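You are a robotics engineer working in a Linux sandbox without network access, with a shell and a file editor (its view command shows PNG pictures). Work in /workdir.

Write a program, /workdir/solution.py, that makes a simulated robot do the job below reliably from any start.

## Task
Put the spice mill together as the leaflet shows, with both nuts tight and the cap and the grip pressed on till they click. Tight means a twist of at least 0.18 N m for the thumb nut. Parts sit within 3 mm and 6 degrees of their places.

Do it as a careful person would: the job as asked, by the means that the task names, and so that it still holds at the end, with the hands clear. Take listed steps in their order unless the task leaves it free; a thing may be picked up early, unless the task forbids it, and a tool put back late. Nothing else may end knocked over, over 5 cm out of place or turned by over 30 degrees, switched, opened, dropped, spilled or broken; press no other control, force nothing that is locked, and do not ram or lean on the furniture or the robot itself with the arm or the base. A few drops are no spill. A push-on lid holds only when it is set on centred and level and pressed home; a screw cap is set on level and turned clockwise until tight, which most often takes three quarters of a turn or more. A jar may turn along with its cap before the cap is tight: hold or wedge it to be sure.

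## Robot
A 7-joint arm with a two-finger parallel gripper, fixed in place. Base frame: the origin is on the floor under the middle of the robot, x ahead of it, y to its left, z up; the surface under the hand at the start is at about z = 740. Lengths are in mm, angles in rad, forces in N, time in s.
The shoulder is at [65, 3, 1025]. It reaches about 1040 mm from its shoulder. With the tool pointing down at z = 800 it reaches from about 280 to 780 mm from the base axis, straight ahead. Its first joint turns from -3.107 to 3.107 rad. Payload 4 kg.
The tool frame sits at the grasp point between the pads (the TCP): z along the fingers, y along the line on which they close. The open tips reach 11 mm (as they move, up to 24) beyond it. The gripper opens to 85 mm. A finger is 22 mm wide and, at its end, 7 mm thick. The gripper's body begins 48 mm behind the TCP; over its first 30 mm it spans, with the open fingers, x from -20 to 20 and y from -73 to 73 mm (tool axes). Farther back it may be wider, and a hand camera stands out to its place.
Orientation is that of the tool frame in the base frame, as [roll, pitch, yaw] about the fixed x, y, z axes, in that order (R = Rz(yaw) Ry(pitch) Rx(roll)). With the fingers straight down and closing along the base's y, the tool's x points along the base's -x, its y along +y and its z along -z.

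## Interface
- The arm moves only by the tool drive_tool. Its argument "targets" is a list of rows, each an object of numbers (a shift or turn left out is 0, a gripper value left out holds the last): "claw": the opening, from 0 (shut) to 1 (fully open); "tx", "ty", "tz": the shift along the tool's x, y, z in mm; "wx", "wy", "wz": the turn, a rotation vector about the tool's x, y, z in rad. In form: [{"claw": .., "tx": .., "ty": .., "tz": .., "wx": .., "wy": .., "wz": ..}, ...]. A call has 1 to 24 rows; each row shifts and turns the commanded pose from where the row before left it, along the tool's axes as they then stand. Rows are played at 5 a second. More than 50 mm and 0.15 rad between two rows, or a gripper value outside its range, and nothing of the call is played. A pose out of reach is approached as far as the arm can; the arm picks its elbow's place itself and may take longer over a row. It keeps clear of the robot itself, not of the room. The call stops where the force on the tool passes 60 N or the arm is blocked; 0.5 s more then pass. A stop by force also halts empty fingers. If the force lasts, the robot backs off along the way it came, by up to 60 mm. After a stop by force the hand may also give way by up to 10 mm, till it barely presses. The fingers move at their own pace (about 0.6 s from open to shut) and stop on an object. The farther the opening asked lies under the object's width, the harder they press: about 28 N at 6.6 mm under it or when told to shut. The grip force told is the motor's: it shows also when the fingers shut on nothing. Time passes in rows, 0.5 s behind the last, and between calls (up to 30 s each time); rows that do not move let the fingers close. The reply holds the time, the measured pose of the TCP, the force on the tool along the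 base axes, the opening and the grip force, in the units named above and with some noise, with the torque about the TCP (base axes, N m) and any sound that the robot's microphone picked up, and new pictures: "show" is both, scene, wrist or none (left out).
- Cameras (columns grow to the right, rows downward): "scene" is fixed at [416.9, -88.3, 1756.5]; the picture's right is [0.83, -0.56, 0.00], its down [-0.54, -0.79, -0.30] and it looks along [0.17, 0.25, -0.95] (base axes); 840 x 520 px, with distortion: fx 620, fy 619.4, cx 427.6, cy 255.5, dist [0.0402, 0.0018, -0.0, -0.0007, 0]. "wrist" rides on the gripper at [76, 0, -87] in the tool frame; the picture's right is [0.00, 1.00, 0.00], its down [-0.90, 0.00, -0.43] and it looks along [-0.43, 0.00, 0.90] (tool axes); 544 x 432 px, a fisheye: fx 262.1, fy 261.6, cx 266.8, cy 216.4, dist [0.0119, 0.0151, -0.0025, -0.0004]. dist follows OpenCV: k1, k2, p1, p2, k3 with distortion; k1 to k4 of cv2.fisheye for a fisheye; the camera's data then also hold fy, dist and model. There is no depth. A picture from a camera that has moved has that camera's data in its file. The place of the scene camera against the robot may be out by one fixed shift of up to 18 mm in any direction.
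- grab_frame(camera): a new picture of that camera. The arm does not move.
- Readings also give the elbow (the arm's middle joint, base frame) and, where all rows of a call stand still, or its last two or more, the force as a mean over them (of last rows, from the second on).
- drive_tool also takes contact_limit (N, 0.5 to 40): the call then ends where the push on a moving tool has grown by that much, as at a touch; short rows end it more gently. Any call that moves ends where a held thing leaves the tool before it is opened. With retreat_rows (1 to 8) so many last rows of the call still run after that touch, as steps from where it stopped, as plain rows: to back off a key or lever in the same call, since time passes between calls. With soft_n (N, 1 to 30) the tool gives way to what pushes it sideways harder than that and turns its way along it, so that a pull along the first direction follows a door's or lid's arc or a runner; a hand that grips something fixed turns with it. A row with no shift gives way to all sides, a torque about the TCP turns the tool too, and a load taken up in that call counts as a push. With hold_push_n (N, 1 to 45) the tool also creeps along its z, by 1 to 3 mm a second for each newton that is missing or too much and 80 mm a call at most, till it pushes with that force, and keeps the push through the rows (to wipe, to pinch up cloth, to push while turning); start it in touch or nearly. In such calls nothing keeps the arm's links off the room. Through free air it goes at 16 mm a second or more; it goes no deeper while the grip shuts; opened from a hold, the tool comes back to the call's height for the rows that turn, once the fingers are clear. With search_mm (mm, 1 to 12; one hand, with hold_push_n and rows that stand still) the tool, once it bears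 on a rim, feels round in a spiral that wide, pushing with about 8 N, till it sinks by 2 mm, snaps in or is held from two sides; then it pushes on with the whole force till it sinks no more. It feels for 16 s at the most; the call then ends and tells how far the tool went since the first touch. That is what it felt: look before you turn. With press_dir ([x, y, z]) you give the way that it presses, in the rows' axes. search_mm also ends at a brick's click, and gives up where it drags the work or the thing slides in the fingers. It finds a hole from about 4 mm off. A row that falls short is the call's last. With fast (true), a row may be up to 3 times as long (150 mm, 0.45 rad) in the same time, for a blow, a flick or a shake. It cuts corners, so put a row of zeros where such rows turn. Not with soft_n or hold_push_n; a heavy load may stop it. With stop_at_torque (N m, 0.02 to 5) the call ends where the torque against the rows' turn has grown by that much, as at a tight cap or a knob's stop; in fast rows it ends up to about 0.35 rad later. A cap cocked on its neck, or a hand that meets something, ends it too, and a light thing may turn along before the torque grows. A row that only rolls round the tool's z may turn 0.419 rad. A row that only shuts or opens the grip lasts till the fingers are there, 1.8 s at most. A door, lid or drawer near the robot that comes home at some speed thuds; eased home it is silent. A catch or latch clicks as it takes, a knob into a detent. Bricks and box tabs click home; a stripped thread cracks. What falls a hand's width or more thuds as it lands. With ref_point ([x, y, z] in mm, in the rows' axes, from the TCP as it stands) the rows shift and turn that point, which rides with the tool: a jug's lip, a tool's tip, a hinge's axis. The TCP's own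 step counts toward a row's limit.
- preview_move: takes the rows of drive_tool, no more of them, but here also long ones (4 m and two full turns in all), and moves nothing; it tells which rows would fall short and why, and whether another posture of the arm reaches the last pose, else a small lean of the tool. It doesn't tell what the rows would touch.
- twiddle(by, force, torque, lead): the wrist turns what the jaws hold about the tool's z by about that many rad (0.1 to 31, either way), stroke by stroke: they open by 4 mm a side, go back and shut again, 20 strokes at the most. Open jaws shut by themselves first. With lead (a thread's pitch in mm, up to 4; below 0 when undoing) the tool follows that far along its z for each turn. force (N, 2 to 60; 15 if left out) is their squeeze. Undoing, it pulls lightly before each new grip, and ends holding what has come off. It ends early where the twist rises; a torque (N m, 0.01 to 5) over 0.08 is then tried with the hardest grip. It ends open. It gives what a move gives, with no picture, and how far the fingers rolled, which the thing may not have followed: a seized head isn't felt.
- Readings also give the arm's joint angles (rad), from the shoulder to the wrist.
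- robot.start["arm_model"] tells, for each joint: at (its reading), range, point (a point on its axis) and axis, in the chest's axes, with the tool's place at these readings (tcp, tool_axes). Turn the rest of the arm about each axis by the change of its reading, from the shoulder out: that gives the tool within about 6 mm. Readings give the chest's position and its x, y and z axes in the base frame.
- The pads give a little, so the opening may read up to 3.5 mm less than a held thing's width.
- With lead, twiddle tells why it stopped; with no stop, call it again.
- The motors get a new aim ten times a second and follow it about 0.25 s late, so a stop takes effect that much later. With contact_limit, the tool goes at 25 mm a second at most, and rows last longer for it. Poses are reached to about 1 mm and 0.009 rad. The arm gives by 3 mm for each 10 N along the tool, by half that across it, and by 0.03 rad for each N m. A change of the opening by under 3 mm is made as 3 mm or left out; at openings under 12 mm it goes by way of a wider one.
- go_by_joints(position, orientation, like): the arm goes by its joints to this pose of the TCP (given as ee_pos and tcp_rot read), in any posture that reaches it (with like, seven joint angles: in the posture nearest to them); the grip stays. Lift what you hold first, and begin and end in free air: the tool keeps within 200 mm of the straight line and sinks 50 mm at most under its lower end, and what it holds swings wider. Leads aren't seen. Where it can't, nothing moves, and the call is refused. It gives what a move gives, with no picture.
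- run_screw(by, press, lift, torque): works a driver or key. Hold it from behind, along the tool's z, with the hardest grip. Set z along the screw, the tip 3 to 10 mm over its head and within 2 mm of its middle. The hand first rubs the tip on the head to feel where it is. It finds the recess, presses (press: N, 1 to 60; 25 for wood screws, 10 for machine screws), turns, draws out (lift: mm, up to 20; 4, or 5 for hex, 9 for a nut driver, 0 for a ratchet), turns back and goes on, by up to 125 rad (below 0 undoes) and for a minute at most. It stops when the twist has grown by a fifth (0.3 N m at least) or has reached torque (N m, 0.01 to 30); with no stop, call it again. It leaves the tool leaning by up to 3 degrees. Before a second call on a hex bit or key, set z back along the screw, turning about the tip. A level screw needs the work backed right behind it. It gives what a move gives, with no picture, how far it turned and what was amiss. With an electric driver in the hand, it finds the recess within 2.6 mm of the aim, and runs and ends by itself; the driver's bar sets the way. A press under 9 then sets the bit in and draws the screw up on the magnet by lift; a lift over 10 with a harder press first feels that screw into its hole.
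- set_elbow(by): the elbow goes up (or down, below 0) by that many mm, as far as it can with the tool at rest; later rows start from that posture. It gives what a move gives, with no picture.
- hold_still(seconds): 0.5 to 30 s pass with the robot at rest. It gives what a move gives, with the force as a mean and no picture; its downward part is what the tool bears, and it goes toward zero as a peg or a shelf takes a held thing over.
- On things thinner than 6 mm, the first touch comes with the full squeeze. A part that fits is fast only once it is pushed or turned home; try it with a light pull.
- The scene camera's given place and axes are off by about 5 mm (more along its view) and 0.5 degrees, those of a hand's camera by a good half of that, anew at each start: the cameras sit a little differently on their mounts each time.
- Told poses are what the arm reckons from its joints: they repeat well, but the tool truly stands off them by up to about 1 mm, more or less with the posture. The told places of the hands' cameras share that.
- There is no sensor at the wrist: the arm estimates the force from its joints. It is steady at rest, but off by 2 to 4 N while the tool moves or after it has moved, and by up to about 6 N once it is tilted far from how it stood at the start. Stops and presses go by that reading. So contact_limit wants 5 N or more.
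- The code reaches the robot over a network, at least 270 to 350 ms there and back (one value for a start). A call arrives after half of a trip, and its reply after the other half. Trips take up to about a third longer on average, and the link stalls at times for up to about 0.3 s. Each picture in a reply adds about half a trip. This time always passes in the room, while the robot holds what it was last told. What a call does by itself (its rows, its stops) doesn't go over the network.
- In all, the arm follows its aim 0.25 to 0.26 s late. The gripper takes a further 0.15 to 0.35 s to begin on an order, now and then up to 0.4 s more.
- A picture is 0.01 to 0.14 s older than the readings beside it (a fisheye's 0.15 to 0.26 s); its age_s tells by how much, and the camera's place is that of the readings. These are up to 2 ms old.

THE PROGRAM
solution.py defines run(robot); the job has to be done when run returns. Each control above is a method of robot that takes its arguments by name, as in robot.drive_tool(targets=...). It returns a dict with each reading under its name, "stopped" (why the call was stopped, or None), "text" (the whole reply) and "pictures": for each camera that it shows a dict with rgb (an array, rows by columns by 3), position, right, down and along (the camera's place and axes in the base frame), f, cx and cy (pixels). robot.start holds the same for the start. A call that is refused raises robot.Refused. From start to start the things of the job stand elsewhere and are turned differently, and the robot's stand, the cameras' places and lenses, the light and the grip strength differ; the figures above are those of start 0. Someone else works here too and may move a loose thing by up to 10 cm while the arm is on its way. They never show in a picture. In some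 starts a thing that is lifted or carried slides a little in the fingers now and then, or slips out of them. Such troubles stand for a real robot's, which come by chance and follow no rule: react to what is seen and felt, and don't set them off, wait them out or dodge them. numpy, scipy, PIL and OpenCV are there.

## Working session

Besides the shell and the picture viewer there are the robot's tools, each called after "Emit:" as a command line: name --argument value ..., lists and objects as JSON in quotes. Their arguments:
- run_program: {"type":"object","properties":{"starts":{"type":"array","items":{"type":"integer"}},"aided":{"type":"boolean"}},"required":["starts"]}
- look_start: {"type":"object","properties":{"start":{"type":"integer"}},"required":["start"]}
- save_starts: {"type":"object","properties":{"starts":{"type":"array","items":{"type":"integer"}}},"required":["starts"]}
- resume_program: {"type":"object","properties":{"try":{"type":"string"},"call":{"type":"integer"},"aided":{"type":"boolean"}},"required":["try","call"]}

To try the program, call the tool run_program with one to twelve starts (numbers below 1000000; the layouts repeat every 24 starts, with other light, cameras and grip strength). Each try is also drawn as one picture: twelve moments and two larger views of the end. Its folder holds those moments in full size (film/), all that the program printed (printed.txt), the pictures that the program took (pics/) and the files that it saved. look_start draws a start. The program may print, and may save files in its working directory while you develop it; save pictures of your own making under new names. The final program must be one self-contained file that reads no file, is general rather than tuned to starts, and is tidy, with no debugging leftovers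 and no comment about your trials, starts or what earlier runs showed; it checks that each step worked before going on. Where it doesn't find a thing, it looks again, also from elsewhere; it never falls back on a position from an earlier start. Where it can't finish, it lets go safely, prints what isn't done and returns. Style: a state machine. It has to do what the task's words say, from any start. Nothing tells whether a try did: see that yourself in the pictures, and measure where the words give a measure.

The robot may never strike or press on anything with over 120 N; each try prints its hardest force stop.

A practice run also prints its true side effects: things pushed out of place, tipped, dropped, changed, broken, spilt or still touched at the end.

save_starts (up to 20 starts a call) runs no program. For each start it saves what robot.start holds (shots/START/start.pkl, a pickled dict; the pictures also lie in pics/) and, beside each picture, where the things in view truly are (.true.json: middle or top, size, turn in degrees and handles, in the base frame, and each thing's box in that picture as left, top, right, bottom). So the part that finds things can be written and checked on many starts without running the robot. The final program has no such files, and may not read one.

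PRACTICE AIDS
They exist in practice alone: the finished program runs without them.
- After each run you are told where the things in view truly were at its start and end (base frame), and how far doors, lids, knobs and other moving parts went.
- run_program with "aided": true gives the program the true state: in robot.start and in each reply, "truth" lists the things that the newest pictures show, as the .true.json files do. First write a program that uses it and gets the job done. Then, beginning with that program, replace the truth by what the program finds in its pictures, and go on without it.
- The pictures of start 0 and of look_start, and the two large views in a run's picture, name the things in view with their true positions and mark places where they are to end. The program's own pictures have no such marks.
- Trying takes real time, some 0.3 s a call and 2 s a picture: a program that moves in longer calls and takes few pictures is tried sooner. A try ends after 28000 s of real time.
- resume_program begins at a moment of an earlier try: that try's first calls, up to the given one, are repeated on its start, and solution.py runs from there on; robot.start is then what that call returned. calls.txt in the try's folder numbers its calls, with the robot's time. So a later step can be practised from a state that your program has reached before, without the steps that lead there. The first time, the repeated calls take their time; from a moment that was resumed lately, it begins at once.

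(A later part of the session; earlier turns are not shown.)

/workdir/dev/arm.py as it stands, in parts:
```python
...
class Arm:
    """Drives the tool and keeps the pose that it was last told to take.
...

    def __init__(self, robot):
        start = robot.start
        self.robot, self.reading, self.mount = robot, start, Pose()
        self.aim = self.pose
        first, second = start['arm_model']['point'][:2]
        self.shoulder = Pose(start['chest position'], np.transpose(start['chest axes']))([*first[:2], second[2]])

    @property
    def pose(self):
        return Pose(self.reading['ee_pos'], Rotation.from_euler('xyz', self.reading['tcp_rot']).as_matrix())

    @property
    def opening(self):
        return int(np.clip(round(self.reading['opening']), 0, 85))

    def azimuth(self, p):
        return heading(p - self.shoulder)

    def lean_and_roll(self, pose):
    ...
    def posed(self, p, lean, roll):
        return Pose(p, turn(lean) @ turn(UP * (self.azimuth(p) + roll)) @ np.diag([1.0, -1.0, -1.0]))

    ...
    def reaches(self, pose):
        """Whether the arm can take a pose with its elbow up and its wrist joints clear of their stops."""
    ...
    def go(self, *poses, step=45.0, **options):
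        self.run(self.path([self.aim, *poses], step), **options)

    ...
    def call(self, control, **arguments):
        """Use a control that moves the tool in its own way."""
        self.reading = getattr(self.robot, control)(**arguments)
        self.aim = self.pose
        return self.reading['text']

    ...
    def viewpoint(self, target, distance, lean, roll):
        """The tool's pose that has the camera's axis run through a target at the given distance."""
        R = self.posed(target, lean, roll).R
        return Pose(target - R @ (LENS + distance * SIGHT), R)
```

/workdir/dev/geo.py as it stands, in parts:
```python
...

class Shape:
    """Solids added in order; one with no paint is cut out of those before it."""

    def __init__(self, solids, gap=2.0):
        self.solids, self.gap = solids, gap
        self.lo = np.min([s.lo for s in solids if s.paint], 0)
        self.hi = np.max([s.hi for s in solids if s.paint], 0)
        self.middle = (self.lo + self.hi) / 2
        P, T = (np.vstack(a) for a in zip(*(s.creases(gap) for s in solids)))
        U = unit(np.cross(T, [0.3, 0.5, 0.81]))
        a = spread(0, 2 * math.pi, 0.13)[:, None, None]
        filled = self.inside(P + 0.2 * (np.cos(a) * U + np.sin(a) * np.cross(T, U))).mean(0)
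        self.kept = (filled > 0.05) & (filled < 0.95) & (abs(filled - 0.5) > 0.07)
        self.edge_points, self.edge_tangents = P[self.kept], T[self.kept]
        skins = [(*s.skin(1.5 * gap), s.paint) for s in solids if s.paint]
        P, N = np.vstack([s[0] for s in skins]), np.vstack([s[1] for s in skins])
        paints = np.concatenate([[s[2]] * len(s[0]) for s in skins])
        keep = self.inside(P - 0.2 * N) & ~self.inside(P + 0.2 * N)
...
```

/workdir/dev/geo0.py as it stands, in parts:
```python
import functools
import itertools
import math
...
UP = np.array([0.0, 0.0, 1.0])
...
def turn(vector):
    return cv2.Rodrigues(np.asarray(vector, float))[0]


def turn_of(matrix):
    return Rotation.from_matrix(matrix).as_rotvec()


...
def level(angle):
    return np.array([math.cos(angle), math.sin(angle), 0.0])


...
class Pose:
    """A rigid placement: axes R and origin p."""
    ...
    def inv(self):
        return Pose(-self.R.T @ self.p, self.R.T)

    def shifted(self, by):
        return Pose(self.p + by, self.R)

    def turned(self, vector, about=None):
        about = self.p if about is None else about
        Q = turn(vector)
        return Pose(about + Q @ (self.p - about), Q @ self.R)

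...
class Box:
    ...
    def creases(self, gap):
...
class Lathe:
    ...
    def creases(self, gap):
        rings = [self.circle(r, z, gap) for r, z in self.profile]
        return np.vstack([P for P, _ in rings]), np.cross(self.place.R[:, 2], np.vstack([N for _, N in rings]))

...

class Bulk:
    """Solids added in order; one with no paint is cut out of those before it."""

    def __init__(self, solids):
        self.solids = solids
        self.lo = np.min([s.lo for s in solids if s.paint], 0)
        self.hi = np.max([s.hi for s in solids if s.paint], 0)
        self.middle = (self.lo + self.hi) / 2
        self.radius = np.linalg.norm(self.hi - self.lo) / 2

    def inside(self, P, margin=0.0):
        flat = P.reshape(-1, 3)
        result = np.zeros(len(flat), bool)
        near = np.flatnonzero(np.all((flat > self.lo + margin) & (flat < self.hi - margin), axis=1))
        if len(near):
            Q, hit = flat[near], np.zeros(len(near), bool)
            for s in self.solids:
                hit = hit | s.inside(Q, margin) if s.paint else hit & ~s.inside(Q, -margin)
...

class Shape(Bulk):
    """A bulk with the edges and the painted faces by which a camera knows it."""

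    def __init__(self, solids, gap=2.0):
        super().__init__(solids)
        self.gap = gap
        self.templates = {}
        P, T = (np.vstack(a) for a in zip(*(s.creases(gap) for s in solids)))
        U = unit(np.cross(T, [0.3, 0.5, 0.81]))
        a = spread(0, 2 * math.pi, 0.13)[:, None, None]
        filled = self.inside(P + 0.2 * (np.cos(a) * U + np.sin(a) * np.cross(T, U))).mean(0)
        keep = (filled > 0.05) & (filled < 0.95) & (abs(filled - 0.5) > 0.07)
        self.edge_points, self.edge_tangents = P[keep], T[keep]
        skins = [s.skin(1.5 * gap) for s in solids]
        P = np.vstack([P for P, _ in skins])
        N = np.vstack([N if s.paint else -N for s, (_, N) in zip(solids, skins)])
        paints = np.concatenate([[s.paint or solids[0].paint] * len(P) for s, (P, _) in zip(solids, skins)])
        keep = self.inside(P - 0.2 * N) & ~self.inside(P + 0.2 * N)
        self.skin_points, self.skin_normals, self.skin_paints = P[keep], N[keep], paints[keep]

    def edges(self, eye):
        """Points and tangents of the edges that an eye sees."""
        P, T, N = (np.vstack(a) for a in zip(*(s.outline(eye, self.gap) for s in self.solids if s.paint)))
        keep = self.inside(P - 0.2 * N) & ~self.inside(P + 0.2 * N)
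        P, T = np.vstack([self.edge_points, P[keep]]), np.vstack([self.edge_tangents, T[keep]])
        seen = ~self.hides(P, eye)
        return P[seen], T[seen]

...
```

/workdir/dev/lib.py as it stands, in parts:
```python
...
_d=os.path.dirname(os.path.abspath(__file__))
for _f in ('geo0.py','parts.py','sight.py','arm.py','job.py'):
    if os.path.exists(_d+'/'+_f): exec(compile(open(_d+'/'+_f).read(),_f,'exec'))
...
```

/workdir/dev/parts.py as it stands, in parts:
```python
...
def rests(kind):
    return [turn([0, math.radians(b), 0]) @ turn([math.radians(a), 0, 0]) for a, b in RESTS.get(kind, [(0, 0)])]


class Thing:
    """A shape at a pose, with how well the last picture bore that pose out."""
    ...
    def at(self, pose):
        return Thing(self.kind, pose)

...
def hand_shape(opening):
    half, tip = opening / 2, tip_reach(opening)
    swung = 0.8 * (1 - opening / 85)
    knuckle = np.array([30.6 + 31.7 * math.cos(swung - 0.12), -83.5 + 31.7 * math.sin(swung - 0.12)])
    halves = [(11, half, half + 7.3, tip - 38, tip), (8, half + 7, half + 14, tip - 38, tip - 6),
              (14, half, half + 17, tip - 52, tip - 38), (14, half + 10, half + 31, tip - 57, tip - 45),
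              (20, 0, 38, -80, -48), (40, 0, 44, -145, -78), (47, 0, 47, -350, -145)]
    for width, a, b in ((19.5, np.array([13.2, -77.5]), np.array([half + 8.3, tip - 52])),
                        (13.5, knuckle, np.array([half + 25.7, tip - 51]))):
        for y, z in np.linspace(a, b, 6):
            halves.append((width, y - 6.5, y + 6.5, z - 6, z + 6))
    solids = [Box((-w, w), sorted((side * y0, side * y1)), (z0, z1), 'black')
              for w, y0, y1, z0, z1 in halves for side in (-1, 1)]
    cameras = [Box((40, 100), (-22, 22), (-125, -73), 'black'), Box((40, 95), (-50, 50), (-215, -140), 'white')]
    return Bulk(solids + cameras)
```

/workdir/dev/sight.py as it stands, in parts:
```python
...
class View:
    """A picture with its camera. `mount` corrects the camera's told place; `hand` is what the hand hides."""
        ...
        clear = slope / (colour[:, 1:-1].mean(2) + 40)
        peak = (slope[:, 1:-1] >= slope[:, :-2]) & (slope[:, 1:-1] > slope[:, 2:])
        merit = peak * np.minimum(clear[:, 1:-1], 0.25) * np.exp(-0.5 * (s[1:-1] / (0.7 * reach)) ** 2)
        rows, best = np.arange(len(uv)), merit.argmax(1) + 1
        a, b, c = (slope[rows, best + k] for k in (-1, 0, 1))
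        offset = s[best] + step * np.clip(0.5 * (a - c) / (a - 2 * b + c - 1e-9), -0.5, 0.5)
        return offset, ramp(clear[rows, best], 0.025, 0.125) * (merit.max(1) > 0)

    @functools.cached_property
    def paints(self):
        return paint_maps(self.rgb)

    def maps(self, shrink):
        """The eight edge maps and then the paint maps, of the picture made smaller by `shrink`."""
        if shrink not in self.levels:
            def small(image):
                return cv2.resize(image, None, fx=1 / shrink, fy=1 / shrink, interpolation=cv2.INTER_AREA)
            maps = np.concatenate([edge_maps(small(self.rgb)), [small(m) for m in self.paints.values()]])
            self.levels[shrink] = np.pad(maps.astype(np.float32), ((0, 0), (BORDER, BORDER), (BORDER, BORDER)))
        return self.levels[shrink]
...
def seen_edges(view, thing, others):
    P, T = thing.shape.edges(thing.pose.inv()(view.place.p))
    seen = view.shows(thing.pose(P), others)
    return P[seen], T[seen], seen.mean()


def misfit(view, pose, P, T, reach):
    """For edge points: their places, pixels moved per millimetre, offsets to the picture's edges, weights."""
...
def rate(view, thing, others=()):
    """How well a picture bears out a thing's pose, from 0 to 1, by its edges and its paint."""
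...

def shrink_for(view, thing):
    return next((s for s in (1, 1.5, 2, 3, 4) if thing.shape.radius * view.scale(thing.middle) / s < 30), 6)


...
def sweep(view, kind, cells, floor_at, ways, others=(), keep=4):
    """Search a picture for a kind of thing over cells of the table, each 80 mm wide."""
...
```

```bash
cd /workdir/dev; python - <<'E'
s=open('geo0.py').read()
# fold Bulk into Shape, add Boxes
s=s.replace('''import functools
''','''import collections
import enum
import functools
''')
s=s.replace('''class Bulk:
    """Solids added in order; one with no paint is cut out of those before it."""

    def __init__(self, solids):
        self.solids = solids
        self.lo = np.min([s.lo for s in solids if s.paint], 0)
        self.hi = np.max([s.hi for s in solids if s.paint], 0)
        self.middle = (self.lo + self.hi) / 2
        self.radius = np.linalg.norm(self.hi - self.lo) / 2
''','''class Shape:
    """Solids added in order, where one with no paint is cut out, with the edges and faces that a camera sees."""

    def __init__(self, solids, gap=2.0):
        self.solids, self.gap, self.templates = solids, gap, {}
        self.lo = np.min([s.lo for s in solids if s.paint], 0)
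        self.hi = np.max([s.hi for s in solids if s.paint], 0)
        self.middle = (self.lo + self.hi) / 2
        self.radius = np.linalg.norm(self.hi - self.lo) / 2
@@INIT''')
a=s.index('\n\nclass Shape(Bulk):'); b=s.index('        P, T = (np.vstack(a) for a in zip(*(s.creases(gap)'); c=s.index('\n    def edges(self, eye):')
init=s[b:c]
s=s[:a]+s[c:]
s=s.replace('@@INIT',init)
s+='''

class Boxes:
    """A rough bulk made of boxes, given by their lowest and highest corners."""

    def __init__(self, lo, hi):
        self.lo, self.hi = np.atleast_2d(lo), np.atleast_2d(hi)
        self.corners = np.vstack([np.where(high, self.hi, self.lo) for high in itertools.product((0, 1), repeat=3)])

    def hides(self, P, eye, margin):
        ray = (P - eye)[:, None] + 1e-9
        a, b = (self.lo + margin - eye) / ray, (self.hi - margin - eye) / ray
        first, last = np.minimum(a, b).max(2), np.maximum(a, b).min(2)
        return ((first < last) & (first > 0) & (first < 1)).any(1)

    def gap(self, P, most=20.0):
        """The distance to the nearest of the points, if less than `most`."""
        P = P[np.all((P > self.lo.min(0) - most) & (P < self.hi.max(0) + most), axis=1), None]
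        outside = np.maximum(np.maximum(self.lo - P, P - self.hi), 0)
        return math.sqrt(np.einsum('ijk,ijk->ij', outside, outside).min(initial=most ** 2))
'''
open('geo0.py','w').write(s)
s=open('parts.py').read()
a=s.index("    solids = [Box((-w, w)")
s=s[:a]+'''    lo = [(-w, y, z0) for w, y0, y1, z0, _ in halves for y in (y0, -y1)]
    hi = [(w, y, z1) for w, y0, y1, _, z1 in halves for y in (y1, -y0)]
    return Boxes(lo + [(40, -26, -130), (40, -50, -215)], hi + [(106, 26, -67), (100, 50, -140)])
'''
s=s.replace('''    @property
    def points(self):
        return self.pose(np.vstack([self.shape.edge_points, self.shape.skin_points[::3]]))
''','''    @functools.cached_property
    def points(self):
        return self.pose(np.vstack([self.shape.edge_points, self.shape.skin_points[::3]]))
''')
open('parts.py','w').write(s)
s=open('sight.py').read()
s=s.replace('''def shrink_for(view''','''def fit_mount(views, thing, others):
    """Fit the wrist camera's true place on its mount together with a thing that the views show from all sides."""
    stiffness = 1 / np.square([3, 3, 3, 0.008, 0.008, 0.008, 20, 20, 0.5, 0.001, 0.001, 0.5])
    mount, pose = Pose(), thing.pose
    for reach in (8, 6, 5, 4, 3, 2, 2):
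        H = np.diag(stiffness)
        g = -stiffness * np.r_[mount.p, turn_of(mount.R), pose.p - thing.pose.p, turn_of(pose.R @ thing.pose.R.T)]
        for view in views:
            P, T, _ = seen_edges(view, thing.at(pose), others)
            W, gain, offset, weight = misfit(view, pose, P, T, reach)
            own = gain @ view.place.R
            J = np.c_[-own, -np.cross(view.place.inv()(W), own), gain, np.cross(W - pose.p, gain)]
            H += J.T @ (J * weight[:, None]) / 4
            g += J.T @ (weight * offset) / 4
        x = np.linalg.solve(H, g)
        mount, pose = mount @ Pose(x[:3], turn(x[3:6])), pose.turned(x[9:]).shifted(x[6:9])
        for view in views:
            view.place = view.told @ mount
    return mount, Thing(thing.kind, pose, np.mean([rate(view, thing.at(pose), others) for view in views]))


def shrink_for(view''')
open('sight.py','w').write(s)
E
cat > e4.py <<'E'
def run(robot):
    arm=Arm(robot)
    q=robot.start['joint angles']; print(q)
    sv=View(robot.start['pictures']['scene'])
    cells=[(60+x,y) for x in range(-120,900,80) for y in range(-880,900,80) if 300<math.hypot(x,y)<860 and abs(math.atan2(y,x))<1.6]
    trays={k:sweep(sv,k,cells,lambda c:740,rests(k),keep=3)[0] for k in ('teal tray','blue tray')}
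    mid=(trays['teal tray'].pose.p+trays['blue tray'].pose.p)/2
    az=arm.azimuth(mid)
    home=arm.posed(arm.shoulder+level(az)*400-UP*30,np.zeros(3),0.0)
    for sgn in (1,):
        try:
            t=arm.call('go_by_joints',position=home.p.tolist(),orientation=Rotation.from_matrix(home.R).as_euler('xyz').tolist(),like=[az,0.3,0,1.7,0,1.1,0])
            print(t)
        except robot.Refused as e: print('refused',e)
    robot.grab_frame(camera='scene')
    for c,back in ((trays['teal tray'].pose.p,80),(mid,80),(trays['blue tray'].pose.p,80),(trays['blue tray'].pose.p,230)):
        a=arm.azimuth(c); t=c-level(a)*back
        p=arm.viewpoint(t,285,-level(a+math.pi/2)*0.445,0.0)
        if not arm.reaches(p): p=arm.viewpoint(t,285,-level(a+math.pi/2)*0.2,0.0)
        print(p.p,arm.reaches(p))
        arm.go(p,still=2,show='wrist'); print(arm.reading['joint angles'],arm.pose.p)
E
cat geo0.py parts.py sight.py arm.py e4.py > ../solution.py; python -c "from lib import *; print(hand_shape(40).lo.shape)"
```

```text
(40, 3)
```

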